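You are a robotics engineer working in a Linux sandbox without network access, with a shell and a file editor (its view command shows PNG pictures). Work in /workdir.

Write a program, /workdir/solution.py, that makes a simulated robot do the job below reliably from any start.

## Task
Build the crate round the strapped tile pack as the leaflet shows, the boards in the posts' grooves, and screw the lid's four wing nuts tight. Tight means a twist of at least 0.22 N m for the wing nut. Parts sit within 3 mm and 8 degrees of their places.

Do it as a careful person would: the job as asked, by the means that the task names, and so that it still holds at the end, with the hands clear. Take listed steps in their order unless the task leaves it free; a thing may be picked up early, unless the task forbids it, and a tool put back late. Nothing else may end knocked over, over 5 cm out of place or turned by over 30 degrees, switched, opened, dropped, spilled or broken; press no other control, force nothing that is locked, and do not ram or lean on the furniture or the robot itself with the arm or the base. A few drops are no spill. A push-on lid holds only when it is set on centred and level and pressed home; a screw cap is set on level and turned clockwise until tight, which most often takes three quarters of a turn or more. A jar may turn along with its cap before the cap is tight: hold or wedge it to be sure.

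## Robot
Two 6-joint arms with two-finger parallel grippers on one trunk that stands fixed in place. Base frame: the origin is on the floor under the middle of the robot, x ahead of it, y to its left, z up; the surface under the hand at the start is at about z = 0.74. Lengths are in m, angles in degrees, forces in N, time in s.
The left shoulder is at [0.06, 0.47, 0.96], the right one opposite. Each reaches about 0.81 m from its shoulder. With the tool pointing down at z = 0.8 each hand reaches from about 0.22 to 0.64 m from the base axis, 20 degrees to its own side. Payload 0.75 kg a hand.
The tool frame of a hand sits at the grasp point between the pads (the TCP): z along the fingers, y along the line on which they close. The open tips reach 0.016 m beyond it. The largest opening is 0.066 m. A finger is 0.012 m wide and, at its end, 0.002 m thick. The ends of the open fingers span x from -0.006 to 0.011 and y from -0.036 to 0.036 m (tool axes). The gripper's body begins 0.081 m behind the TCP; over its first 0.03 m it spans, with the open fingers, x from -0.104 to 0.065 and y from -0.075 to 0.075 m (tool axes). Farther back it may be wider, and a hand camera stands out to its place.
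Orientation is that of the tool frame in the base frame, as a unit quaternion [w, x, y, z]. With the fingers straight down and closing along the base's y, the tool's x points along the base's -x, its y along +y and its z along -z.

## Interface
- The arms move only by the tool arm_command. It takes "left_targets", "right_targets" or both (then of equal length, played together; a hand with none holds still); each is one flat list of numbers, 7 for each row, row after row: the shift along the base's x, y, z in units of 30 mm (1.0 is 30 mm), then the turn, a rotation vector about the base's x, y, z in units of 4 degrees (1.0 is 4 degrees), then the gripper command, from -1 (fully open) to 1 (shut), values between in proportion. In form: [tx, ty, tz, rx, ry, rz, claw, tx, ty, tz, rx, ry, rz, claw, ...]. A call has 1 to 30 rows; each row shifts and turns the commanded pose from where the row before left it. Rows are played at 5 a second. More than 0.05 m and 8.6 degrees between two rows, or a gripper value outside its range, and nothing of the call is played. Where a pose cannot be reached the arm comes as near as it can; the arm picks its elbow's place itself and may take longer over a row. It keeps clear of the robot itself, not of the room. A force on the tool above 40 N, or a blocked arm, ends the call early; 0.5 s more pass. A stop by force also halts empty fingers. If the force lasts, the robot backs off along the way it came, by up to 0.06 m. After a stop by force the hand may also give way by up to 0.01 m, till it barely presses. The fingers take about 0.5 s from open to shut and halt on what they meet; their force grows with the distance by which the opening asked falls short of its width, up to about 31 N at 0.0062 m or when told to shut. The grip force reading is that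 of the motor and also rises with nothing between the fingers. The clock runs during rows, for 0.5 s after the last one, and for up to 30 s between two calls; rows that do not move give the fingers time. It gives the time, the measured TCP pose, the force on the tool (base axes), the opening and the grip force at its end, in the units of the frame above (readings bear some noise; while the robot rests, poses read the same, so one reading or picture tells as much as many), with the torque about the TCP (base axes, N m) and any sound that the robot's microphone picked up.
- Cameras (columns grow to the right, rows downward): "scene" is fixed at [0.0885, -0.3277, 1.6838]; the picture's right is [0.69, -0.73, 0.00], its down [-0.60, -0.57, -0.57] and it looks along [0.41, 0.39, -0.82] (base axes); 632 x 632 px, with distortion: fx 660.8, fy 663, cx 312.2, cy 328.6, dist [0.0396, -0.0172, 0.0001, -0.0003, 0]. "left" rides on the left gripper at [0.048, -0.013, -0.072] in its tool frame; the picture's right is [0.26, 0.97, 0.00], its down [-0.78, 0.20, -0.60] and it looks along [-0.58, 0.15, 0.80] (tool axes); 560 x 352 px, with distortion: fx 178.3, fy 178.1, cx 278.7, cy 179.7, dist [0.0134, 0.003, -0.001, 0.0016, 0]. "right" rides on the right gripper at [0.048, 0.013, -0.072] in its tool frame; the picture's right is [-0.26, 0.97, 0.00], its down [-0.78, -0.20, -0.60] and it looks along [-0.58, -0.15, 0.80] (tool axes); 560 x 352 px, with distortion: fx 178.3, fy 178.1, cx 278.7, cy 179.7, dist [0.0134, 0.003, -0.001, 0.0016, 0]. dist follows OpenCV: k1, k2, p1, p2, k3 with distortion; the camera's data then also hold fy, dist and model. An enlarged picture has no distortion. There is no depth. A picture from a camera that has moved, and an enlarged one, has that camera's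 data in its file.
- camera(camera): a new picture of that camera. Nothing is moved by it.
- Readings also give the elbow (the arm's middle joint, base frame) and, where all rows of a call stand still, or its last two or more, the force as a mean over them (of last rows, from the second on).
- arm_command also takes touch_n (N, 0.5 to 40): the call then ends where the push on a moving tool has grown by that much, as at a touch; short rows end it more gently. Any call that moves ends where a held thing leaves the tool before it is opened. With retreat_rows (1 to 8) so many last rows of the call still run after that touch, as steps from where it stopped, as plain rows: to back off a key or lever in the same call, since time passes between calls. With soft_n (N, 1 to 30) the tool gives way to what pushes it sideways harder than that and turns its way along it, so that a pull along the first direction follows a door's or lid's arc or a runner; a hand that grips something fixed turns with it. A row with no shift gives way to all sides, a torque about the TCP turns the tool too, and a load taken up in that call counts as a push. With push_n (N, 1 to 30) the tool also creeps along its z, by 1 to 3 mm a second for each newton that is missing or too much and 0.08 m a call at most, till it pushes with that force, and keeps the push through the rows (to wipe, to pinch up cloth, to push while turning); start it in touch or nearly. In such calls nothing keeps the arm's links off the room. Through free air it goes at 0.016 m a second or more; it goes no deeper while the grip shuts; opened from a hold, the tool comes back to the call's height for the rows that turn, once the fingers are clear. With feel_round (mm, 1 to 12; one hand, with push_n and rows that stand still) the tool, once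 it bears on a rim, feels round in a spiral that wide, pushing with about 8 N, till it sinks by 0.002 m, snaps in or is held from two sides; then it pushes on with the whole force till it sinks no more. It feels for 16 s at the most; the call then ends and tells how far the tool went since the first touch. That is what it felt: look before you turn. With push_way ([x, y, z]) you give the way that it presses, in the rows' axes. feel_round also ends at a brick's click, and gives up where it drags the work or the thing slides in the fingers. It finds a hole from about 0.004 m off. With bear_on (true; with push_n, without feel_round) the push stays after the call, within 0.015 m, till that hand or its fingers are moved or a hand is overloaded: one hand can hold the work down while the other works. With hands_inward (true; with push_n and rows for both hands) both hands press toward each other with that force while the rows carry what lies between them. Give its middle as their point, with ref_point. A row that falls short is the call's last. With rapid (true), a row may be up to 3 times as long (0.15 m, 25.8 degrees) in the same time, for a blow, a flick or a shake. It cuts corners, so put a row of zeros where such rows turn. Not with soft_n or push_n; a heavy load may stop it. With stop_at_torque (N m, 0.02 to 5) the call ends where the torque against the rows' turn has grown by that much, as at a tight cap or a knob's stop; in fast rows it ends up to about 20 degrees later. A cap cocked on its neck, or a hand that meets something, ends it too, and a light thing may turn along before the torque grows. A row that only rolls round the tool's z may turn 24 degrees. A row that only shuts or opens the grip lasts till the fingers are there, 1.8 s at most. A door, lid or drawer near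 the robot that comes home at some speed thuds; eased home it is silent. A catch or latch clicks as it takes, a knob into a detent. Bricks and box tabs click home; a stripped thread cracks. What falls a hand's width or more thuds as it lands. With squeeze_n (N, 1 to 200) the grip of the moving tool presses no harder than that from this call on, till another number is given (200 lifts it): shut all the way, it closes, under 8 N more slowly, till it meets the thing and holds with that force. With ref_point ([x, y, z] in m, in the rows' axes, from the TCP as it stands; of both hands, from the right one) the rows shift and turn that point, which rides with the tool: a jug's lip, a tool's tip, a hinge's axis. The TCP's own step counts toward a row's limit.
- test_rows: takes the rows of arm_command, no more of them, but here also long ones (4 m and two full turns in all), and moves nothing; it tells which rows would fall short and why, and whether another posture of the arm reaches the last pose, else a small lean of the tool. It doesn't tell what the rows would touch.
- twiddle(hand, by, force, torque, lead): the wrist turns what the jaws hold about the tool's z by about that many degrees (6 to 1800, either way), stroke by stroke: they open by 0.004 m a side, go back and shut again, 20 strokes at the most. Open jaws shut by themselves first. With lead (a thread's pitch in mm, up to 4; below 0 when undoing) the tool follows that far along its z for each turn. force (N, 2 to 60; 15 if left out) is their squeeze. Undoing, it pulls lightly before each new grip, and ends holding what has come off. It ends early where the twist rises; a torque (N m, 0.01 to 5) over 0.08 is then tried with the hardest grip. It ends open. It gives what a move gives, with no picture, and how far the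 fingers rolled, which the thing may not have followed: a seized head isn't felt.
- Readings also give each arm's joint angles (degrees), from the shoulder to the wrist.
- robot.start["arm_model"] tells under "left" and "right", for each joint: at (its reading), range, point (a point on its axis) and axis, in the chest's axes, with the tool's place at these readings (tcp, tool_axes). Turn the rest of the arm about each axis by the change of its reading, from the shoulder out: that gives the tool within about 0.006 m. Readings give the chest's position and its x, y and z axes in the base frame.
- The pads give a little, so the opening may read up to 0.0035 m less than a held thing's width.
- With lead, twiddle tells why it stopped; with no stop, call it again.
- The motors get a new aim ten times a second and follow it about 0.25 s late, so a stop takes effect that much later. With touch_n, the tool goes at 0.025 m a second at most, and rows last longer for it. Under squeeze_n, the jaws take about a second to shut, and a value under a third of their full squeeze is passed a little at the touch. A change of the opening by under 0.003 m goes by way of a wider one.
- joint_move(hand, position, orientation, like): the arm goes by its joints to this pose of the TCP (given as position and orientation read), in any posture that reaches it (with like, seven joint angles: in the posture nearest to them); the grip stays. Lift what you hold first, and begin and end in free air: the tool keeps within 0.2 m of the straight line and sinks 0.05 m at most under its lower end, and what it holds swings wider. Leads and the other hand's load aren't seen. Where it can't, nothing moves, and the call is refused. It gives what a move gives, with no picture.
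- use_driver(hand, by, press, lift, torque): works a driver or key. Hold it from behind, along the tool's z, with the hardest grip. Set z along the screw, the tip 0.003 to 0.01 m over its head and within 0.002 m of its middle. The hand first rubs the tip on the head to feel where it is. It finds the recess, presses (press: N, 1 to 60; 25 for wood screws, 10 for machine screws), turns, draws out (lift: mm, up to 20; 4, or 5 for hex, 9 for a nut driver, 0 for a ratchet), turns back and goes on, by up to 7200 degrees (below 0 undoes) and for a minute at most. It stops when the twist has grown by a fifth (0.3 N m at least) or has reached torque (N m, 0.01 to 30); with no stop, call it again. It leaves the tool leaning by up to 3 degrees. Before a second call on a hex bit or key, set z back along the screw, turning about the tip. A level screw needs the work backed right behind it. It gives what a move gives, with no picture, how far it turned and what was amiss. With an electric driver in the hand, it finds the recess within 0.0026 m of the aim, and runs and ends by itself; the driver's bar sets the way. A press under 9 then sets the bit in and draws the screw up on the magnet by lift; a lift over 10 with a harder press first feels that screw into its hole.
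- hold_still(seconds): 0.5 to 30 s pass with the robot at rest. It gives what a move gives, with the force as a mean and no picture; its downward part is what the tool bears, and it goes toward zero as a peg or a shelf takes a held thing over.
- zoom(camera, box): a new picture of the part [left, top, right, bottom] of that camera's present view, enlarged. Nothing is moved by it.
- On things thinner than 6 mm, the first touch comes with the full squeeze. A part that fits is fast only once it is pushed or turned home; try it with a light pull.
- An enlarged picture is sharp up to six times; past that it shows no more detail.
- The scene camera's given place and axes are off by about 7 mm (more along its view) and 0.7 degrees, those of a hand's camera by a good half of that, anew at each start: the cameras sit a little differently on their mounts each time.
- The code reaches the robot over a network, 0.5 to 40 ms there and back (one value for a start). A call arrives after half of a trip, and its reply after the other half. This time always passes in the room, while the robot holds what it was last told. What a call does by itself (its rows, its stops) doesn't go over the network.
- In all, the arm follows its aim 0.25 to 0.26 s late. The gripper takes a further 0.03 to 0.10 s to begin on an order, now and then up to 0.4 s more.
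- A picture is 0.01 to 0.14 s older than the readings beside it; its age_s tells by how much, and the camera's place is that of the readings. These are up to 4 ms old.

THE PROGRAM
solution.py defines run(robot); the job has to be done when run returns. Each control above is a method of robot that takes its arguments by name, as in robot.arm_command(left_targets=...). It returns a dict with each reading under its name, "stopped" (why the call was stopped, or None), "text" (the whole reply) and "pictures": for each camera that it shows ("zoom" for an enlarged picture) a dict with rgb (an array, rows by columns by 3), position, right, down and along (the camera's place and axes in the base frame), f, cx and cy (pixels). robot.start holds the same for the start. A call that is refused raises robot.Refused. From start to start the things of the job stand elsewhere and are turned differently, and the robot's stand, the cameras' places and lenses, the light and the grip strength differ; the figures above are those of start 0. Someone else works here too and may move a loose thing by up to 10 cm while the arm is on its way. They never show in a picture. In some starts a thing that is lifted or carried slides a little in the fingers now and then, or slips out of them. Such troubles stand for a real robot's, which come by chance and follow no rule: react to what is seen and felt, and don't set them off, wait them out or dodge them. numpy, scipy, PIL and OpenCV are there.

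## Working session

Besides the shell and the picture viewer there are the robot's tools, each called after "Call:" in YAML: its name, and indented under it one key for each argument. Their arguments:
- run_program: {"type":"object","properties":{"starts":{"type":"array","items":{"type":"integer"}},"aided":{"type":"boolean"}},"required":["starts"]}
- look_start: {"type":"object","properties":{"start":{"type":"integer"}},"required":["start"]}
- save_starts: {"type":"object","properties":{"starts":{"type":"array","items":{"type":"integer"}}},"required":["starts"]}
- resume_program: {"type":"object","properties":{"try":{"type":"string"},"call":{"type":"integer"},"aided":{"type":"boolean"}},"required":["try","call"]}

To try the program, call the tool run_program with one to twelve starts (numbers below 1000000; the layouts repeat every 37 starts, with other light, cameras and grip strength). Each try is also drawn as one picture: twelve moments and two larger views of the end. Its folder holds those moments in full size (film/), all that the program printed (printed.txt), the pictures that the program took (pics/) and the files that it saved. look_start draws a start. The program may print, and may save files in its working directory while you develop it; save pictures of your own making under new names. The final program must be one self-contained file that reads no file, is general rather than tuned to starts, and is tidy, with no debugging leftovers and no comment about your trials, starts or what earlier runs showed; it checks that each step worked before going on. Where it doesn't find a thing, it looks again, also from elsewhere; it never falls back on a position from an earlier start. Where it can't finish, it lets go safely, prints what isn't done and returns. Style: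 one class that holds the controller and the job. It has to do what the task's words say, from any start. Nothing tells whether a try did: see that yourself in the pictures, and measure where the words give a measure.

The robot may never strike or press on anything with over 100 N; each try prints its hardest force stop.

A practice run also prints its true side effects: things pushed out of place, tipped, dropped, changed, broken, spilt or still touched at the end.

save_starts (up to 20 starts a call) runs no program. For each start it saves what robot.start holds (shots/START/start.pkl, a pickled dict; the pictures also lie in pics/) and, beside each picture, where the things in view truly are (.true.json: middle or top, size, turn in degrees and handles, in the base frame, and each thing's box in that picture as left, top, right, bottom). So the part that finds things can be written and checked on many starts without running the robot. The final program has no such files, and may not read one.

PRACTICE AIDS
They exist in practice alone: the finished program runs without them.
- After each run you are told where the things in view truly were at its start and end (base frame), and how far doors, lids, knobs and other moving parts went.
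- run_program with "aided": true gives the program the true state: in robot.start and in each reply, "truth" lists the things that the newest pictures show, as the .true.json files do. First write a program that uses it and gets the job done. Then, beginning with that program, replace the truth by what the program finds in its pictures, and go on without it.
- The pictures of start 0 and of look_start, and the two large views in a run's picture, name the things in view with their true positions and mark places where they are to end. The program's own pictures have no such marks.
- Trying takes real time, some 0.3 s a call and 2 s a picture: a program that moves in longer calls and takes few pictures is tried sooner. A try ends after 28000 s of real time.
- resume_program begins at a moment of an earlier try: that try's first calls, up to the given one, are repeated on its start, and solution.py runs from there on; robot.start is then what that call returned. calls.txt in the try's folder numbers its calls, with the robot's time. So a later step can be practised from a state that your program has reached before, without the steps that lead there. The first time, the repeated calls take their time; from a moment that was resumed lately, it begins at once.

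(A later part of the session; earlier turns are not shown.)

Call:
run_program:
  starts: [223,229,231,233,234,236,237,239,247,248,251,252]

```text
start 223: the program ran to its end; ended at 2304 s after 1554 calls; force stops 0; side effects: none; picture: runs/057_start223/film.png
truly, at the start (base frame, m): crate base middle [0.324, 0.137, 0.815], turned -166.0 degrees; strapped tile pack middle [0.514, 0.493, 0.79], turned 8.0 degrees; grooved post middle [0.636, 0.379, 0.792], turned 47.0 degrees; grooved post middle [0.483, 0.117, 0.792], turned -117.0 degrees; grooved post middle [0.575, 0.407, 0.792], turned 120.0 degrees; grooved post middle [0.36, 0.355, 0.792], turned 12.0 degrees; long side board middle [0.424, 0.331, 0.774], turned -110.0 degrees; long side board middle [0.462, 0.317, 0.774], turned -110.0 degrees; long side board middle [0.499, 0.304, 0.774], turned -110.0 degrees; long side board middle [0.537, 0.29, 0.774], turned -110.0 degrees; short side board middle [0.272, -0.178, 0.774], turned -12.0 degrees; short side board middle [0.28, -0.139, 0.774], turned -12.0 degrees; short side board middle [0.288, -0.1, 0.774], turned -12.0 degrees; short side board middle [0.296, -0.061, 0.774], turned -12.0 degrees; crate lid middle [0.58, -0.32, 0.756], turned -8.0 degrees; wing nut middle [0.513, -0.177, 0.75], turned 19.0 degrees
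truly, at the end (base frame, m): crate base middle [0.323, 0.139, 0.815], turned -167.0 degrees; strapped tile pack middle [0.324, 0.139, 0.818], turned 13.0 degrees; grooved post middle [0.238, 0.175, 0.82], turned -82.0 degrees; grooved post middle [0.384, 0.21, 0.82], turned -165.0 degrees; grooved post middle [0.263, 0.068, 0.82], turned 13.0 degrees; grooved post middle [0.409, 0.103, 0.82], turned 103.0 degrees; long side board middle [0.336, 0.085, 0.794], turned -167.0 degrees; long side board middle [0.311, 0.192, 0.794], turned -166.0 degrees; long side board middle [0.336, 0.085, 0.846], turned -167.0 degrees; long side board middle [0.311, 0.191, 0.846], turned -166.0 degrees; short side board middle [0.25, 0.122, 0.794], turned -77.0 degrees; short side board middle [0.396, 0.156, 0.794], turned -77.0 degrees; crate lid middle [0.324, 0.139, 0.888], turned 13.0 degrees; wing nut middle [0.384, 0.21, 0.89], turned 158.0 degrees; wing nut middle [0.238, 0.175, 0.89], turned -54.0 degrees; wing nut middle [0.409, 0.103, 0.89], turned 144.0 degrees
762 1018s TROUBLE the lid is not where it was ['<lambda>', 'fill_seat', 'within_grasp', 'relay', 'pick', 'grasp', 'refit', 'lose']
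A step is broken off, because the lid is not where it was.
1236 1784s TROUBLE the crate is not where it was ['<lambda>', 'fill_seat', 'enter', 'errors_at_mouth', 'measure', 'lose']
A step is broken off, because the crate is not where it was.
The crate is built. The wing nuts took twists of 0.34, 0.34, 0.33, 0.36 N m.
1554 2304s seated 18 cpu 163

start 229: the program ran to its end; ended at 2084 s after 1424 calls; force stops 0; side effects: none; picture: runs/057_start229/film.png
truly, at the start (base frame, m): crate base middle [0.474, 0.024, 0.815], turned -86.0 degrees; strapped tile pack middle [0.455, 0.399, 0.79], turned 13.0 degrees; grooved post middle [0.342, 0.228, 0.792], turned 138.0 degrees; grooved post middle [0.311, -0.017, 0.792], turned -43.0 degrees; grooved post middle [0.674, 0.326, 0.792], turned -129.0 degrees; grooved post middle [0.422, 0.175, 0.792], turned 73.0 degrees; long side board middle [0.432, 0.284, 0.774], turned -83.0 degrees; long side board middle [0.472, 0.289, 0.774], turned -83.0 degrees; long side board middle [0.511, 0.294, 0.774], turned -83.0 degrees; long side board middle [0.551, 0.298, 0.774], turned -83.0 degrees; short side board middle [0.339, -0.24, 0.774], turned 14.0 degrees; short side board middle [0.329, -0.201, 0.774], turned 14.0 degrees; short side board middle [0.32, -0.162, 0.774], turned 14.0 degrees; short side board middle [0.31, -0.123, 0.774], turned 14.0 degrees; crate lid middle [0.493, -0.233, 0.756], turned -80.0 degrees; wing nut middle [0.657, -0.317, 0.75], turned 2.0 degrees
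truly, at the end (base frame, m): crate base middle [0.329, 0.023, 0.815], turned -96.0 degrees; strapped tile pack middle [0.329, 0.022, 0.818], turned 84.0 degrees; grooved post middle [0.392, 0.092, 0.82], turned 176.0 degrees; grooved post middle [0.266, -0.046, 0.82], turned -6.0 degrees; grooved post middle [0.376, -0.058, 0.82], turned 85.0 degrees; grooved post middle [0.282, 0.103, 0.82], turned -98.0 degrees; long side board middle [0.384, 0.017, 0.846], turned 84.0 degrees; long side board middle [0.274, 0.029, 0.846], turned -96.0 degrees; long side board middle [0.384, 0.018, 0.794], turned 84.0 degrees; long side board middle [0.274, 0.029, 0.794], turned -96.0 degrees; short side board middle [0.337, 0.097, 0.794], turned 174.0 degrees; short side board middle [0.32, -0.052, 0.794], turned -6.0 degrees; short side board middle [0.337, 0.097, 0.846], turned -6.0 degrees; crate lid middle [0.328, 0.023, 0.888], turned 84.0 degrees; wing nut middle [0.391, 0.092, 0.89], turned 5.0 degrees; wing nut middle [0.376, -0.057, 0.89], turned -87.0 degrees
The crate is built. The wing nuts took twists of 0.38, 0.32, 0.40, 0.32 N m.
1424 2084s seated 18 cpu 134

start 231: the program ran to its end; ended at 2025 s after 1390 calls; force stops 0; side effects: none; picture: runs/057_start231/film.png
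truly, at the start (base frame, m): crate base middle [0.471, 0.02, 0.815], turned 170.0 degrees; strapped tile pack middle [0.513, 0.382, 0.79], turned 5.0 degrees; grooved post middle [0.261, 0.045, 0.792], turned 46.0 degrees; grooved post middle [0.343, 0.346, 0.792], turned 138.0 degrees; grooved post middle [0.66, 0.288, 0.792], turned -168.0 degrees; grooved post middle [0.327, 0.159, 0.792], turned 84.0 degrees; long side board middle [0.404, 0.226, 0.774], turned -84.0 degrees; long side board middle [0.444, 0.23, 0.774], turned -84.0 degrees; long side board middle [0.483, 0.234, 0.774], turned -84.0 degrees; long side board middle [0.523, 0.238, 0.774], turned -84.0 degrees; short side board middle [0.304, -0.257, 0.774], turned -1.0 degrees; short side board middle [0.305, -0.217, 0.774], turned -1.0 degrees; short side board middle [0.306, -0.177, 0.774], turned -1.0 degrees; short side board middle [0.307, -0.137, 0.774], turned -1.0 degrees; crate lid middle [0.579, -0.359, 0.756], turned 175.0 degrees; wing nut middle [0.323, -0.475, 0.75], turned 88.0 degrees
truly, at the end (base frame, m): crate base middle [0.32, 0.0, 0.815], turned 178.0 degrees; strapped tile pack middle [0.321, 0.0, 0.818], turned -2.0 degrees; grooved post middle [0.244, -0.051, 0.82], turned 1.0 degrees; grooved post middle [0.397, 0.051, 0.82], turned 176.0 degrees; grooved post middle [0.393, -0.058, 0.82], turned 87.0 degrees; grooved post middle [0.248, 0.058, 0.82], turned -90.0 degrees; long side board middle [0.322, 0.055, 0.794], turned 178.0 degrees; long side board middle [0.318, -0.055, 0.794], turned 177.0 degrees; long side board middle [0.322, 0.055, 0.846], turned -3.0 degrees; long side board middle [0.318, -0.055, 0.846], turned -3.0 degrees; short side board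 middle [0.246, 0.003, 0.846], turned 87.0 degrees; short side board middle [0.246, 0.003, 0.794], turned 87.0 degrees; crate lid middle [0.321, -0.001, 0.888], turned -3.0 degrees; wing nut middle [0.243, -0.052, 0.89], turned -70.0 degrees; wing nut middle [0.393, -0.058, 0.89], turned 99.0 degrees; wing nut middle [0.397, 0.052, 0.89], turned 172.0 degrees
The crate is built. The wing nuts took twists of 0.33, 0.37, 0.36, 0.33 N m.
1390 2025s seated 18 cpu 161

start 233: the program ran to its end; ended at 2303 s after 1639 calls; force stops 0; side effects: none; picture: runs/057_start233/film.png
truly, at the start (base frame, m): crate base middle [0.402, 0.054, 0.815], turned -39.0 degrees; strapped tile pack middle [0.529, 0.463, 0.79], turned 7.0 degrees; grooved post middle [0.653, 0.114, 0.792], turned 7.0 degrees; grooved post middle [0.663, 0.35, 0.792], turned -39.0 degrees; grooved post middle [0.319, 0.285, 0.792], turned 102.0 degrees; grooved post middle [0.307, 0.481, 0.792], turned 47.0 degrees; long side board middle [0.46, 0.298, 0.774], turned -65.0 degrees; long side board middle [0.496, 0.314, 0.774], turned -65.0 degrees; long side board middle [0.533, 0.331, 0.774], turned -65.0 degrees; long side board middle [0.569, 0.348, 0.774], turned -65.0 degrees; short side board middle [0.354, -0.253, 0.774], turned 3.0 degrees; short side board middle [0.352, -0.213, 0.774], turned 3.0 degrees; short side board middle [0.35, -0.173, 0.774], turned 3.0 degrees; short side board middle [0.348, -0.133, 0.774], turned 3.0 degrees; crate lid middle [0.526, -0.19, 0.756], turned -89.0 degrees; wing nut middle [0.41, -0.468, 0.75], turned -43.0 degrees
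truly, at the end (base frame, m): crate base middle [0.312, 0.022, 0.815], turned -89.0 degrees; strapped tile pack middle [0.312, 0.022, 0.818], turned -89.0 degrees; grooved post middle [0.368, -0.052, 0.82], turned 92.0 degrees; grooved post middle [0.259, -0.054, 0.82], turned -1.0 degrees; grooved post middle [0.256, 0.097, 0.82], turned -91.0 degrees; grooved post middle [0.366, 0.098, 0.82], turned -180.0 degrees; long side board middle [0.366, 0.023, 0.846], turned -90.0 degrees; long side board middle [0.257, 0.022, 0.846], turned 92.0 degrees; long side board middle [0.366, 0.023, 0.794], turned -90.0 degrees; long side board middle [0.258, 0.021, 0.794], turned 91.0 degrees; short side board middle [0.311, 0.097, 0.794], turned -179.0 degrees; short side board middle [0.313, -0.053, 0.846], turned 1.0 degrees; short side board middle [0.313, -0.053, 0.794], turned 1.0 degrees; short side board middle [0.311, 0.097, 0.846], turned 1.0 degrees; crate lid middle [0.312, 0.021, 0.888], turned -89.0 degrees; wing nut middle [0.258, -0.053, 0.89], turned 114.0 degrees
388 493s TROUBLE the post has slid in the fingers ['<lambda>', 'fill_seat', 'enter', 'insist_on_grip']
A step is broken off, because the post has slid in the fingers.
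1375 1923s TROUBLE the nut has slid in the fingers ['<lambda>', 'fill_seat', 'enter', 'insist_on_grip']
A step is broken off, because the nut has slid in the fingers.
1435 2000s TROUBLE the nut has slid in the fingers ['<lambda>', 'fill_seat', 'enter', 'insist_on_grip']
A step is broken off, because the nut has slid in the fingers.
The crate is built. The wing nuts took twists of 0.34, 0.33, 0.46, 0.41 N m.
1639 2303s seated 18 cpu 164

start 234: the program ran to its end; ended at 2051 s after 1403 calls; force stops 0; side effects: none; picture: runs/057_start234/film.png
truly, at the start (base frame, m): crate base middle [0.37, 0.118, 0.815], turned 148.0 degrees; strapped tile pack middle [0.406, 0.474, 0.79], turned -30.0 degrees; grooved post middle [0.279, 0.336, 0.792], turned 93.0 degrees; grooved post middle [0.662, 0.362, 0.792], turned 84.0 degrees; grooved post middle [0.546, 0.12, 0.792], turned -59.0 degrees; grooved post middle [0.277, 0.543, 0.792], turned -81.0 degrees; long side board middle [0.356, 0.322, 0.774], turned -85.0 degrees; long side board middle [0.395, 0.326, 0.774], turned -85.0 degrees; long side board middle [0.435, 0.329, 0.774], turned -85.0 degrees; long side board middle [0.475, 0.333, 0.774], turned -85.0 degrees; short side board middle [0.303, -0.235, 0.774], turned 0.0 degrees; short side board middle [0.302, -0.195, 0.774], turned 0.0 degrees; short side board middle [0.302, -0.155, 0.774], turned 0.0 degrees; short side board middle [0.302, -0.115, 0.774], turned 0.0 degrees; crate lid middle [0.471, -0.162, 0.756], turned -93.0 degrees; wing nut middle [0.29, -0.411, 0.75], turned -14.0 degrees
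truly, at the end (base frame, m): crate base middle [0.3, 0.039, 0.815], turned 82.0 degrees; strapped tile pack middle [0.3, 0.038, 0.818], turned 82.0 degrees; grooved post middle [0.256, 0.121, 0.82], turned -97.0 degrees; grooved post middle [0.343, -0.042, 0.82], turned 83.0 degrees; grooved post middle [0.236, -0.027, 0.82], turned -7.0 degrees; grooved post middle [0.364, 0.105, 0.82], turned 171.0 degrees; long side board middle [0.354, 0.031, 0.846], turned 82.0 degrees; long side board middle [0.246, 0.047, 0.846], turned -98.0 degrees; long side board middle [0.354, 0.031, 0.794], turned 82.0 degrees; long side board middle [0.246, 0.047, 0.794], turned -98.0 degrees; short side board middle [0.31, 0.114, 0.846], turned -8.0 degrees; short side board middle [0.289, -0.035, 0.846], turned -8.0 degrees; short side board middle [0.29, -0.035, 0.794], turned -8.0 degrees; short side board middle [0.31, 0.114, 0.794], turned 172.0 degrees; crate lid middle [0.301, 0.039, 0.888], turned 82.0 degrees; wing nut middle [0.256, 0.121, 0.89], turned -17.0 degrees
336 445s TROUBLE the post has slid in the fingers ['<lambda>', 'fill_seat', 'pick', 'insist_on_grip']
A step is broken off, because the post has slid in the fingers.
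1105 1577s TROUBLE the nut has slid in the fingers ['<lambda>', 'fill_seat', 'enter', 'insist_on_grip']
A step is broken off, because the nut has slid in the fingers.
The crate is built. The wing nuts took twists of 0.36, 0.34, 0.37, 0.37 N m.
1403 2051s seated 18 cpu 143

start 236: the program ran to its end; ended at 2182 s after 1495 calls; force stops 0; side effects: none; picture: runs/057_start236/film.png
truly, at the start (base frame, m): crate base middle [0.556, 0.111, 0.815], turned 94.0 degrees; strapped tile pack middle [0.558, 0.531, 0.79], turned -30.0 degrees; grooved post middle [0.374, 0.357, 0.792], turned -50.0 degrees; grooved post middle [0.429, 0.507, 0.792], turned 178.0 degrees; grooved post middle [0.313, 0.263, 0.792], turned 11.0 degrees; grooved post middle [0.419, 0.68, 0.792], turned 14.0 degrees; long side board middle [0.481, 0.362, 0.774], turned -121.0 degrees; long side board middle [0.515, 0.341, 0.774], turned -121.0 degrees; long side board middle [0.549, 0.321, 0.774], turned -121.0 degrees; long side board middle [0.584, 0.3, 0.774], turned -121.0 degrees; short side board middle [0.297, -0.166, 0.774], turned -23.0 degrees; short side board middle [0.313, -0.13, 0.774], turned -23.0 degrees; short side board middle [0.329, -0.093, 0.774], turned -23.0 degrees; short side board middle [0.344, -0.056, 0.774], turned -23.0 degrees; crate lid middle [0.509, -0.136, 0.756], turned -1.0 degrees; wing nut middle [0.704, -0.268, 0.75], turned -20.0 degrees
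truly, at the end (base frame, m): crate base middle [0.309, 0.124, 0.815], turned 88.0 degrees; strapped tile pack middle [0.31, 0.124, 0.818], turned -92.0 degrees; grooved post middle [0.256, 0.2, 0.82], turned -91.0 degrees; grooved post middle [0.252, 0.051, 0.82], turned 1.0 degrees; grooved post middle [0.366, 0.197, 0.82], turned 178.0 degrees; grooved post middle [0.362, 0.048, 0.82], turned 83.0 degrees; long side board middle [0.364, 0.123, 0.846], turned 89.0 degrees; long side board middle [0.254, 0.125, 0.794], turned 88.0 degrees; long side board middle [0.364, 0.122, 0.794], turned 89.0 degrees; long side board middle [0.254, 0.125, 0.846], turned 88.0 degrees; short side board middle [0.312, 0.199, 0.846], turned -1.0 degrees; short side board middle [0.311, 0.199, 0.794], turned 179.0 degrees; crate lid middle [0.31, 0.124, 0.888], turned 88.0 degrees; wing nut middle [0.256, 0.2, 0.89], turned 140.0 degrees; wing nut middle [0.362, 0.047, 0.89], turned 141.0 degrees; wing nut middle [0.252, 0.05, 0.89], turned 108.0 degrees
The crate is built. The wing nuts took twists of 0.40, 0.37, 0.40, 0.34 N m.
1495 2182s seated 18 cpu 172

start 237: the program ran to its end; ended at 1784 s after 1269 calls; force stops 0; side effects: none; picture: runs/057_start237/film.png
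truly, at the start (base frame, m): crate base middle [0.346, -0.008, 0.815], turned -179.0 degrees; strapped tile pack middle [0.417, 0.35, 0.79], turned 13.0 degrees; grooved post middle [0.276, 0.133, 0.792], turned -165.0 degrees; grooved post middle [0.578, 0.36, 0.792], turned 174.0 degrees; grooved post middle [0.328, 0.341, 0.792], turned 24.0 degrees; grooved post middle [0.664, 0.396, 0.792], turned 76.0 degrees; long side board middle [0.411, 0.186, 0.774], turned -118.0 degrees; long side board middle [0.447, 0.168, 0.774], turned -118.0 degrees; long side board middle [0.482, 0.149, 0.774], turned -118.0 degrees; long side board middle [0.518, 0.131, 0.774], turned -118.0 degrees; short side board middle [0.313, -0.26, 0.774], turned -9.0 degrees; short side board middle [0.32, -0.22, 0.774], turned -9.0 degrees; short side board middle [0.327, -0.181, 0.774], turned -9.0 degrees; short side board middle [0.333, -0.141, 0.774], turned -9.0 degrees; crate lid middle [0.506, -0.243, 0.756], turned 83.0 degrees; wing nut middle [0.375, -0.435, 0.75], turned 109.0 degrees
truly, at the end (base frame, m): crate base middle [0.321, -0.002, 0.815], turned -179.0 degrees; strapped tile pack middle [0.322, -0.002, 0.818], turned -178.0 degrees; grooved post middle [0.245, 0.051, 0.82], turned -89.0 degrees; grooved post middle [0.395, 0.055, 0.82], turned -180.0 degrees; grooved post middle [0.247, -0.058, 0.82], turned 4.0 degrees; grooved post middle [0.398, -0.055, 0.82], turned 92.0 degrees; long side board middle [0.32, 0.054, 0.794], turned -178.0 degrees; long side board middle [0.323, -0.057, 0.794], turned 1.0 degrees; long side board middle [0.32, 0.053, 0.846], turned -178.0 degrees; long side board middle [0.322, -0.057, 0.846], turned 1.0 degrees; short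 side board middle [0.396, 0.0, 0.846], turned -89.0 degrees; short side board middle [0.245, -0.004, 0.846], turned -89.0 degrees; short side board middle [0.396, -0.001, 0.794], turned -89.0 degrees; short side board middle [0.245, -0.004, 0.794], turned -89.0 degrees; crate lid middle [0.322, -0.002, 0.888], turned -179.0 degrees; wing nut middle [0.245, 0.052, 0.89], turned -64.0 degrees
The crate is built. The wing nuts took twists of 0.34, 0.54, 0.34, 0.41 N m.
1269 1784s seated 18 cpu 134

start 239: the program ran to its end; ended at 1946 s after 1349 calls; force stops 0; side effects: none; picture: runs/057_start239/film.png
truly, at the start (base frame, m): crate base middle [0.438, -0.045, 0.815], turned -77.0 degrees; strapped tile pack middle [0.431, 0.342, 0.79], turned -7.0 degrees; grooved post middle [0.22, 0.058, 0.792], turned 82.0 degrees; grooved post middle [0.52, 0.304, 0.792], turned 140.0 degrees; grooved post middle [0.27, 0.133, 0.792], turned -56.0 degrees; grooved post middle [0.333, 0.34, 0.792], turned 178.0 degrees; long side board middle [0.342, 0.188, 0.774], turned -82.0 degrees; long side board middle [0.382, 0.194, 0.774], turned -82.0 degrees; long side board middle [0.421, 0.199, 0.774], turned -82.0 degrees; long side board middle [0.461, 0.204, 0.774], turned -82.0 degrees; short side board middle [0.321, -0.33, 0.774], turned 17.0 degrees; short side board middle [0.31, -0.292, 0.774], turned 17.0 degrees; short side board middle [0.298, -0.253, 0.774], turned 17.0 degrees; short side board middle [0.287, -0.215, 0.774], turned 17.0 degrees; crate lid middle [0.517, -0.33, 0.756], turned -83.0 degrees; wing nut middle [0.469, -0.525, 0.75], turned 29.0 degrees
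truly, at the end (base frame, m): crate base middle [0.349, -0.011, 0.815], turned -84.0 degrees; strapped tile pack middle [0.35, -0.012, 0.818], turned -84.0 degrees; grooved post middle [0.287, 0.058, 0.82], turned -82.0 degrees; grooved post middle [0.411, -0.081, 0.82], turned 97.0 degrees; grooved post middle [0.396, 0.069, 0.82], turned -174.0 degrees; grooved post middle [0.302, -0.091, 0.82], turned 9.0 degrees; long side board middle [0.294, -0.016, 0.794], turned 95.0 degrees; long side board middle [0.403, -0.007, 0.794], turned -85.0 degrees; long side board middle [0.294, -0.016, 0.846], turned 95.0 degrees; long side board middle [0.403, -0.005, 0.846], turned 95.0 degrees; short side board middle [0.341, 0.063, 0.794], turned -175.0 degrees; short side board middle [0.341, 0.063, 0.846], turned -174.0 degrees; short side board middle [0.356, -0.086, 0.846], turned 4.0 degrees; short side board middle [0.356, -0.086, 0.794], turned 5.0 degrees; crate lid middle [0.349, -0.011, 0.888], turned 96.0 degrees; wing nut middle [0.302, -0.092, 0.89], turned 102.0 degrees
1051 1462s TROUBLE the nut has slipped out of the fingers ['<lambda>', 'fill_seat', 'approach', 'attend', 'travel', 'load', 'lose']
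A step is broken off, because the nut has slipped out of the fingers.
The crate is built. The wing nuts took twists of 0.32, 0.34, 0.35, 0.32 N m.
1349 1946s seated 18 cpu 138

start 247: the program ran to its end; ended at 2342 s after 1635 calls; force stops 0; side effects: none; picture: runs/057_start247/film.png
truly, at the start (base frame, m): crate base middle [0.496, 0.108, 0.815], turned -174.0 degrees; strapped tile pack middle [0.448, 0.48, 0.79], turned 8.0 degrees; grooved post middle [0.366, 0.257, 0.792], turned -32.0 degrees; grooved post middle [0.695, 0.184, 0.792], turned 20.0 degrees; grooved post middle [0.648, 0.46, 0.792], turned 174.0 degrees; grooved post middle [0.682, 0.555, 0.792], turned 115.0 degrees; long side board middle [0.465, 0.284, 0.774], turned -78.0 degrees; long side board middle [0.504, 0.292, 0.774], turned -78.0 degrees; long side board middle [0.543, 0.3, 0.774], turned -78.0 degrees; long side board middle [0.582, 0.309, 0.774], turned -78.0 degrees; short side board middle [0.467, -0.256, 0.774], turned -8.0 degrees; short side board middle [0.473, -0.216, 0.774], turned -8.0 degrees; short side board middle [0.478, -0.177, 0.774], turned -8.0 degrees; short side board middle [0.484, -0.137, 0.774], turned -8.0 degrees; crate lid middle [0.634, -0.162, 0.756], turned 82.0 degrees; wing nut middle [0.354, -0.032, 0.75], turned -59.0 degrees
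truly, at the end (base frame, m): crate base middle [0.344, 0.01, 0.815], turned -97.0 degrees; strapped tile pack middle [0.343, 0.011, 0.818], turned -97.0 degrees; grooved post middle [0.299, 0.091, 0.82], turned -99.0 degrees; grooved post middle [0.39, -0.07, 0.82], turned 83.0 degrees; grooved post middle [0.407, 0.079, 0.82], turned 173.0 degrees; grooved post middle [0.28, -0.058, 0.82], turned -7.0 degrees; long side board middle [0.399, 0.005, 0.794], turned 83.0 degrees; long side board middle [0.398, 0.004, 0.846], turned 83.0 degrees; long side board middle [0.289, 0.016, 0.846], turned -97.0 degrees; long side board middle [0.289, 0.016, 0.794], turned -97.0 degrees; short side board middle [0.353, 0.085, 0.794], turned 174.0 degrees; short side board middle [0.353, 0.085, 0.846], turned 174.0 degrees; short side board middle [0.335, -0.064, 0.846], turned -6.0 degrees; short side board middle [0.336, -0.064, 0.794], turned -6.0 degrees; crate lid middle [0.344, 0.01, 0.888], turned 83.0 degrees; wing nut middle [0.39, -0.071, 0.89], turned -85.0 degrees
1436 2045s TROUBLE the nut has slid in the fingers ['<lambda>', 'fill_seat', 'enter', 'insist_on_grip']
A step is broken off, because the nut has slid in the fingers.
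The crate is built. The wing nuts took twists of 0.34, 0.35, 0.33, 0.34 N m.
1635 2342s seated 18 cpu 161

start 248: the program ran to its end; ended at 1897 s after 1366 calls; force stops 0; side effects: none; picture: runs/057_start248/film.png
truly, at the start (base frame, m): crate base middle [0.507, -0.04, 0.815], turned 26.0 degrees; strapped tile pack middle [0.588, 0.297, 0.79], turned -21.0 degrees; grooved post middle [0.285, 0.246, 0.792], turned -133.0 degrees; grooved post middle [0.268, -0.008, 0.792], turned 109.0 degrees; grooved post middle [0.34, 0.031, 0.792], turned -127.0 degrees; grooved post middle [0.345, 0.319, 0.792], turned 154.0 degrees; long side board middle [0.407, 0.161, 0.774], turned -91.0 degrees; long side board middle [0.447, 0.16, 0.774], turned -91.0 degrees; long side board middle [0.487, 0.16, 0.774], turned -91.0 degrees; long side board middle [0.527, 0.159, 0.774], turned -91.0 degrees; short side board middle [0.367, -0.316, 0.774], turned 34.0 degrees; short side board middle [0.344, -0.283, 0.774], turned 34.0 degrees; short side board middle [0.322, -0.25, 0.774], turned 34.0 degrees; short side board middle [0.3, -0.216, 0.774], turned 34.0 degrees; crate lid middle [0.522, -0.268, 0.756], turned -88.0 degrees; wing nut middle [0.446, -0.469, 0.75], turned 113.0 degrees
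truly, at the end (base frame, m): crate base middle [0.298, -0.028, 0.815], turned 89.0 degrees; strapped tile pack middle [0.298, -0.029, 0.818], turned -91.0 degrees; grooved post middle [0.352, -0.104, 0.82], turned 89.0 degrees; grooved post middle [0.244, 0.047, 0.82], turned -94.0 degrees; grooved post middle [0.353, 0.046, 0.82], turned 179.0 degrees; grooved post middle [0.242, -0.103, 0.82], turned -1.0 degrees; long side board middle [0.242, -0.028, 0.794], turned 89.0 degrees; long side board middle [0.353, -0.029, 0.794], turned 90.0 degrees; long side board middle [0.242, -0.028, 0.846], turned 89.0 degrees; long side board middle [0.353, -0.029, 0.846], turned -90.0 degrees; short side board middle [0.299, 0.046, 0.846], turned -180.0 degrees; short side board middle [0.297, -0.104, 0.846], turned 180.0 degrees; short side board middle [0.298, 0.046, 0.794], turned 0.0 degrees; short side board middle [0.296, -0.104, 0.794], turned 180.0 degrees; crate lid middle [0.298, -0.029, 0.888], turned 89.0 degrees; wing nut middle [0.242, -0.102, 0.89], turned -76.0 degrees
The crate is built. The wing nuts took twists of 0.40, 0.34, 0.49, 0.46 N m.
1366 1897s seated 18 cpu 144

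start 251: the program ran to its end; ended at 2133 s after 1471 calls; force stops 0; side effects: none; picture: runs/057_start251/film.png
truly, at the start (base frame, m): crate base middle [0.328, -0.117, 0.815], turned 73.0 degrees; strapped tile pack middle [0.459, 0.303, 0.79], turned 8.0 degrees; grooved post middle [0.354, 0.328, 0.792], turned 0.0 degrees; grooved post middle [0.223, 0.165, 0.792], turned -106.0 degrees; grooved post middle [0.383, 0.25, 0.792], turned -169.0 degrees; grooved post middle [0.476, -0.002, 0.792], turned -156.0 degrees; long side board middle [0.299, 0.107, 0.774], turned -81.0 degrees; long side board middle [0.339, 0.113, 0.774], turned -81.0 degrees; long side board middle [0.378, 0.119, 0.774], turned -81.0 degrees; long side board middle [0.418, 0.126, 0.774], turned -81.0 degrees; short side board middle [0.395, -0.408, 0.774], turned 19.0 degrees; short side board middle [0.382, -0.37, 0.774], turned 19.0 degrees; short side board middle [0.369, -0.332, 0.774], turned 19.0 degrees; short side board middle [0.356, -0.294, 0.774], turned 19.0 degrees; crate lid middle [0.576, -0.496, 0.756], turned 88.0 degrees; wing nut middle [0.595, -0.256, 0.75], turned 103.0 degrees
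truly, at the end (base frame, m): crate base middle [0.328, -0.114, 0.815], turned 73.0 degrees; strapped tile pack middle [0.328, -0.115, 0.818], turned -107.0 degrees; grooved post middle [0.358, -0.202, 0.82], turned 75.0 degrees; grooved post middle [0.253, -0.17, 0.82], turned -17.0 degrees; grooved post middle [0.297, -0.027, 0.82], turned -105.0 degrees; long side board middle [0.38, -0.13, 0.846], turned 73.0 degrees; long side board middle [0.276, -0.099, 0.846], turned -107.0 degrees; long side board middle [0.275, -0.099, 0.794], turned 73.0 degrees; long side board middle [0.38, -0.129, 0.794], turned 73.0 degrees; short side board middle [0.305, -0.186, 0.794], turned -17.0 degrees; short side board middle [0.306, -0.186, 0.846], turned 163.0 degrees; crate lid middle [0.328, -0.114, 0.888], turned -107.0 degrees; wing nut middle [0.297, -0.026, 0.89], turned -70.0 degrees; wing nut middle [0.253, -0.17, 0.89], turned -85.0 degrees; wing nut middle [0.402, -0.059, 0.89], turned -88.0 degrees; wing nut middle [0.358, -0.202, 0.89], turned -102.0 degrees
967 1374s TROUBLE the nut is not where it was ['<lambda>', 'fill_seat', 'pick', 'grasp', 'refit', 'lose']
A step is broken off, because the nut is not where it was.
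The crate is built. The wing nuts took twists of 0.36, 0.36, 0.37, 0.37 N m.
1471 2134s seated 18 cpu 151

start 252: the program ran to its end; ended at 2264 s after 1617 calls; force stops 0; side effects: cr nut2 is still touched; picture: runs/057_start252/film.png
truly, at the start (base frame, m): crate base middle [0.573, -0.012, 0.815], turned -80.0 degrees; strapped tile pack middle [0.594, 0.428, 0.79], turned 23.0 degrees; grooved post middle [0.356, 0.191, 0.792], turned 10.0 degrees; grooved post middle [0.303, 0.046, 0.792], turned 86.0 degrees; grooved post middle [0.432, 0.119, 0.792], turned 2.0 degrees; grooved post middle [0.429, 0.45, 0.792], turned -174.0 degrees; long side board middle [0.573, 0.238, 0.774], turned -72.0 degrees; long side board middle [0.611, 0.25, 0.774], turned -72.0 degrees; long side board middle [0.649, 0.263, 0.774], turned -72.0 degrees; long side board middle [0.687, 0.275, 0.774], turned -72.0 degrees; short side board middle [0.362, -0.322, 0.774], turned 2.0 degrees; short side board middle [0.36, -0.282, 0.774], turned 2.0 degrees; short side board middle [0.358, -0.242, 0.774], turned 2.0 degrees; short side board middle [0.357, -0.202, 0.774], turned 2.0 degrees; crate lid middle [0.516, -0.315, 0.756], turned 94.0 degrees; wing nut middle [0.626, -0.172, 0.75], turned -124.0 degrees
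truly, at the end (base frame, m): crate base middle [0.366, -0.004, 0.815], turned -91.0 degrees; grooved post middle [0.313, 0.071, 0.82], turned -92.0 degrees; grooved post middle [0.31, -0.078, 0.82], turned -4.0 degrees; grooved post middle [0.422, 0.069, 0.82], turned 176.0 degrees; grooved post middle [0.419, -0.08, 0.82], turned 89.0 degrees; long side board middle [0.311, -0.003, 0.794], turned -91.0 degrees; long side board middle [0.42, -0.006, 0.794], turned -91.0 degrees; long side board middle [0.312, -0.004, 0.846], turned -91.0 degrees; long side board middle [0.421, -0.006, 0.846], turned -91.0 degrees; short side board middle [0.367, 0.07, 0.846], turned 180.0 degrees; short side board middle [0.364, -0.079, 0.846], turned 179.0 degrees; short side board middle [0.367, 0.07, 0.794], turned 180.0 degrees; short side board middle [0.364, -0.079, 0.794], turned 179.0 degrees; crate lid middle [0.365, -0.005, 0.888], turned -91.0 degrees; wing nut middle [0.626, -0.172, 0.75], turned -124.0 degrees; wing nut middle [0.419, -0.08, 0.89], turned -87.0 degrees
1203 1720s TROUBLE the nut does not get tight ['<lambda>', 'fill_seat', 'tighten', 'run_down']
A step is broken off, because the nut does not get tight.
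1257 1858s TROUBLE the nut does not get tight ['<lambda>', 'fill_seat', 'tighten', 'run_down']
A step is broken off, because the nut does not get tight.
1265 1869s TROUBLE the nut is not on its rod ['<lambda>', 'fill_seat', 'tighten', 'lose']
A step is broken off, because the nut is not on its rod.
1437 2067s TROUBLE not all parts are to be seen: nut ['recover', 'search', 'survey']
A step is broken off, because not all parts are to be seen: nut.
1617 2264s TROUBLE not all parts are to be seen: nut ['recover', 'search', 'survey']
A step is broken off, because not all parts are to be seen: nut.
Not done: the wing nuts, because not all parts are to be seen: nut.
1617 2264s seated 15 cpu 229
```

```bash
cd /workdir/runs; awk '$1>=1040 && $1<=1275' 057_start252/log.txt | grep -v "  over\|ease" | cut -c1-175 | sed -n '/PLAN nut/,$p' | tail -90
```

```text
1045 1430s PLAN nut right tilt 0 [ 75. -55. 140.] from [ 380.6 -449.5] short 0 cost 2.5
1048 1438s refit nut [ 0.  -0.2  0.4][0.1 0.  0. ] 0.42/0.30/142
1051 1442s refit nut [ 0.  0. -0.][0.2 0.1 0.6] 0.37/0.27/143
1052 1443s grasp [0.8 0.6 1.6]
1053 1445s shut 35.3
1055 1447s grip right [0.  2.4 0.1][ 1.4  0.  -0. ] 0.22/0.13/107
1060 1460s grip right [ 0.   2.9 -0.2][ 3.4  0.  -0. ] 0.33/0.21/107
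1063 1460s measure [-1.   0.5  0. ][0. 0. 0.] 0.48/106 | [-0.8 -3.3  4.6][-5.5  0.2 -0.1] 0.31/340 | [-0.   0.1 -0.3][ 0.3  0.  -0. ] 0.68/724 cam [0. 0. 0.][0. 0. 0.]
1063 1460s align [[-3.  -2.1 21.7]]
1071 1472s grip right [ 0.1  4.7 -5.1][ 9.  0. -0.] 0.34/0.17/107
1074 1472s measure [0.1 0.6 0. ][ 0. -0. -0.] 0.25/36 | [0.1 0.1 0. ][ 0.8 -0.   0. ] 0.29/320 | [-0.   0.1 -0.1][ 0.1  0.  -0. ] 0.66/695 cam [0. 0. 0.][0. 0. 0.]
1074 1472s align [[2.8 4.3 1.7]]
1083 1486s grip right [ 0.2  0.5 -0.4][-0.1  0.  -0. ] 0.38/0.26/107
1086 1486s measure [-0.2  0.6 -0.1][ 0. -0. -0.] 0.34/64 | [ 0.  -0.5  0.9][ 0.1  0.  -0. ] 0.32/324 | [-0.   0.1 -0. ][ 0.1  0.  -0. ] 0.65/718 cam [0. 0. 0.][0. 0. 0.]
1086 1486s align [[-0.8  0.6  6. ]]
1088 1489s grip right [ 0.1  0.5 -0.7][ 0.4  0.  -0. ] 0.37/0.28/107
1091 1489s measure [0.  0.5 0. ][ 0. -0.  0.] 0.50/8 | [ 0.  -0.2  0.4][ 0.6  0.  -0. ] 0.32/324 | [ 0.   0.  -0.1][ 0.1  0.  -0. ] 0.66/707 cam [0. 0. 0.][0. 0. 0.]
1091 1489s align [[ 0.3 -1.  -3.2]]
1100 1509s stroke [-1.4 -0.5 22.1] q5 144 twist 0.02 gap 21.8 Fo [2.2, -1.5, -1.8] 
1107 1521s stroke [ 0.4 -0.8 23.6] q5 144 twist 0.06 gap 21.6 Fo [1.1, -0.9, -0.5] 
1115 1535s stroke [-1.1 -0.1 22.7] q5 144 twist 0.02 gap 21.5 Fo [1.1, -1.8, -1.6] 
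1124 1550s stroke [-0.3 -0.2 22.8] q5 144 twist 0.01 gap 21.5 Fo [0.9, -0.2, -0.5] 
1130 1561s stroke [-0.6 -0.3 23.8] q5 144 twist 0.07 gap 21.2 Fo [0.5, -0.7, -0.3] 
1136 1571s stroke [-0.1  0.4 25. ] q5 144 twist 0.03 gap 21.2 Fo [0.5, 0.1, -0.2] 
1142 1582s stroke [ 0.1  0.3 23.4] q5 144 twist 0.07 gap 21.5 Fo [0.8, -0.2, -1.0] 
1148 1592s stroke [-0.2  0.  21.8] q5 144 twist -0.06 gap 21.9 Fo [0.3, -0.4, 0.4] 
1155 1605s stroke [ 1.1  1.4 23.8] q5 144 twist 0.02 gap 21.6 Fo [0.0, -0.2, 0.4] 
1163 1627s stroke [-1.1  0.6 23.5] q5 145 twist 0.03 gap 21.7 Fo [0.0, -0.4, -0.3] 
1172 1650s stroke [-0.2 -0.9 22. ] q5 145 twist -0.02 gap 21.5 Fo [-0.2, 0.1, 0.7] 
1181 1674s stroke [ 0.3  1.  22.2] q5 145 twist -0.05 gap 21.6 Fo [0.0, 0.4, 0.5] 
1187 1676s measure [-0.8  0.8  0. ][-0. -0. -0.] 0.39/96 | [ 0.7 -0.   1.9][-0.  -0.1 -4.6] 0.08/530 | [-0.1 -0.  -0. ][-0. -0. -0.] 0.68/699 cam [0. 0. 0.][0. 0. 0.]
1187 1676s seated [0.4 1.4 1.9][-0.  -0.2 19.4] 0.08
1196 1699s stroke [ 0.   0.5 19.9] q5 144 twist 0.05 gap 22.0 Fo [0.1, -0.2, 1.0] 
1203 1720s stroke [ 1.7 -1.7 21.4] q5 144 twist -0.05 gap 21.6 Fo [0.7, 0.3, 0.0] 
1203 1720s TROUBLE the nut does not get tight ['<lambda>', 'fill_seat', 'tighten', 'run_down']
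1211 1732s measure [-1.1  0.8  0.1][ 0.  0. -0.] 0.68/94 | [ 0.6 -1.2 -1.4][ -0.2   0.1 -11.7] 0.07/426 | [-0.  0. -0.][-0.  0. -0.] 0.67/997 cam [0. 0. 0.][0. 0. 0.]
1220 1754s stroke [ 0.8 -1.5 17.5] q5 145 twist 0.05 gap 21.5 Fo [3.3, -4.6, -1.6] 
1228 1776s stroke [ 0.2  0.6 19.2] q5 144 twist 0.08 gap 21.5 Fo [1.3, -1.9, -0.4] 
1235 1796s stroke [ 0.6 -0.7 20.1] q5 144 twist -0.00 gap 21.8 Fo [1.4, -1.0, -1.2] 
1242 1816s stroke [-1.  -1.8 18.1] q5 145 twist 0.02 gap 21.6 Fo [0.8, -1.1, -0.5] 
1249 1836s stroke [-0.4 -1.4 17.7] q5 145 twist 0.02 gap 21.6 Fo [0.4, -0.7, -0.4] 
1257 1858s stroke [ 0.8  0.4 20.7] q5 144 twist -0.03 gap 21.7 Fo [1.5, -0.6, -0.9] 
1257 1858s TROUBLE the nut does not get tight ['<lambda>', 'fill_seat', 'tighten', 'run_down']
1265 1869s measure [-1.   0.7  0. ][-0. -0.  0.] 0.62/104 | [ 0.3 -1.1 -0.7][0.  0.1 2.2] 0.06/474 | [-0.  0. -0.][-0.1  0.  -0. ] 0.65/989 cam [0. 0. 0.][0. 0. 0.]
1265 1869s TROUBLE the nut is not on its rod ['<lambda>', 'fill_seat', 'tighten', 'lose']
1272 1879s stock nut [ 385.4 -229.2  -87.7] wide 0.23/0.00 close 0.24/0.00 n 0.38
```

View /workdir/runs/057_start252/film.png

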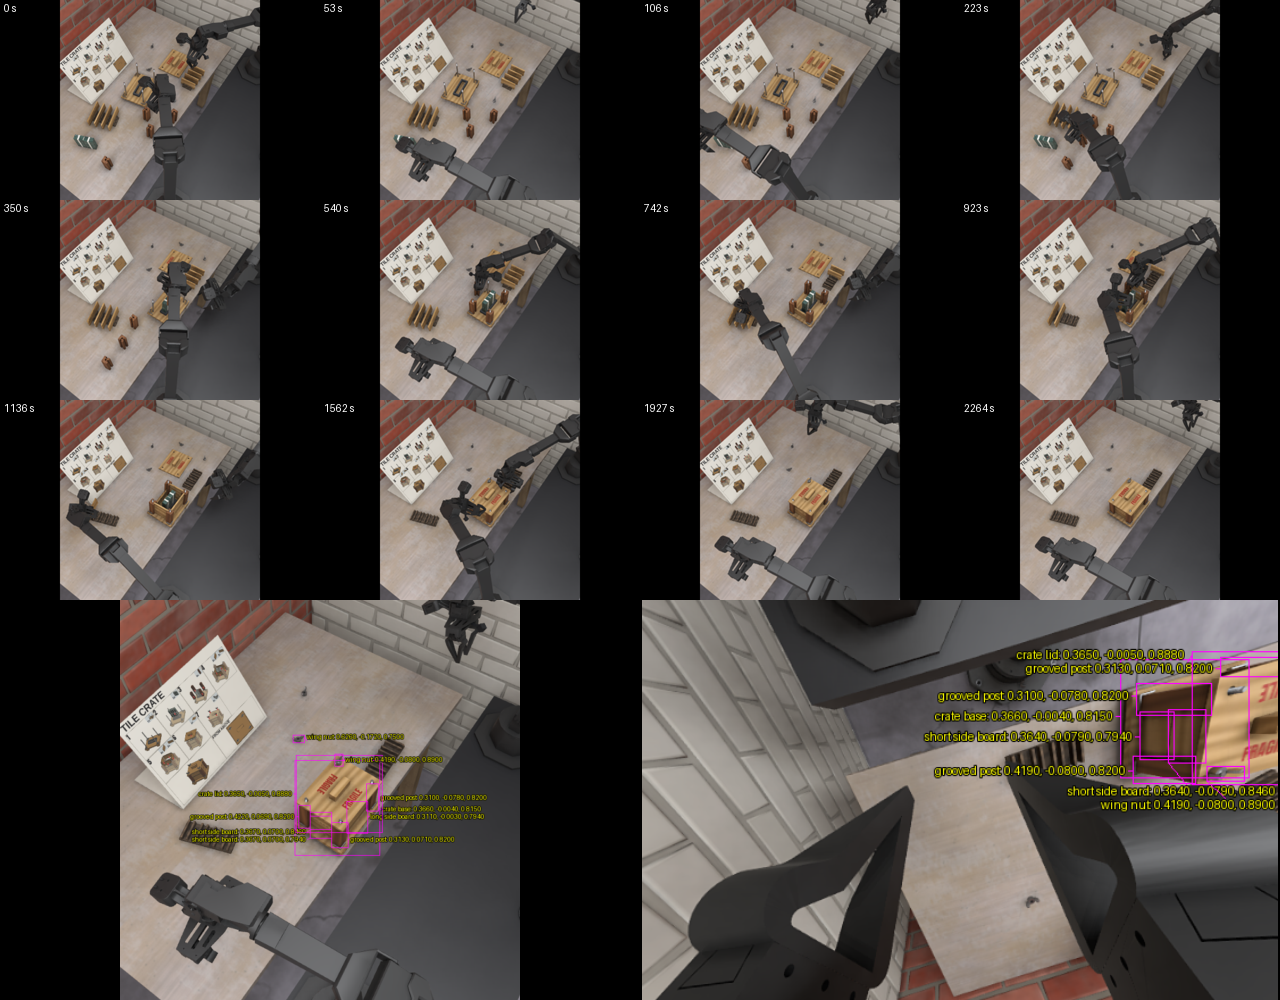

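```bash
cd /workdir/runs/057_start252; ls dbg | awk -F_ '$1>=1045 && $1<=1270' | tr '\n' ' '; python3 - <<'E'
import cv2,numpy as np
def L(f,h=330):
    im=cv2.imread('dbg/'+f); return cv2.resize(im,(int(im.shape[1]*h/im.shape[0]),h))
rows=[[L('1055_grip.jpg'),L('1060_grip.jpg'),L('1071_grip.jpg')],[L('1074_measure.jpg',500),L('1091_measure.jpg',500)],[L('1187_measure.jpg',500)]]
W=1600
out=[]
for r in rows:
    im=np.hstack(r); im=im[:,:W]; out.append(np.pad(im,((0,0),(0,W-im.shape[1]),(0,0))))
cv2.imwrite('/tmp/a.jpg',np.vstack(out))
E
grep -n "^109[0-9]\|^110[0-2]" calls.txt | cut -c1-200 | head -14
```

```text
1045_measure.jpg 1048_refit.jpg 1051_refit.jpg 1055_grip.jpg 1060_grip.jpg 1063_measure.jpg 1071_grip.jpg 1074_measure.jpg 1083_grip.jpg 1086_measure.jpg 1088_grip.jpg 1091_measure.jpg 1187_measure.jpg 1211_measure.jpg 1265_measure.jpg 1090:1090 1489.2 s zoom
1091:1091 1489.3 s zoom
1092:1092 1495.3 s arm_command
1093:1093 1496.3 s arm_command
1094:1094 1497.0 s arm_command
1095:1095 1500.2 s arm_command
1096:1096 1501.3 s arm_command
1097:1097 1503.0 s arm_command
1098:1098 1503.8 s arm_command
1099:1099 1504.7 s arm_command
1100:1100 1508.6 s arm_command
1101:1101 1509.6 s arm_command
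1102:1102 1512.3 s arm_command
```

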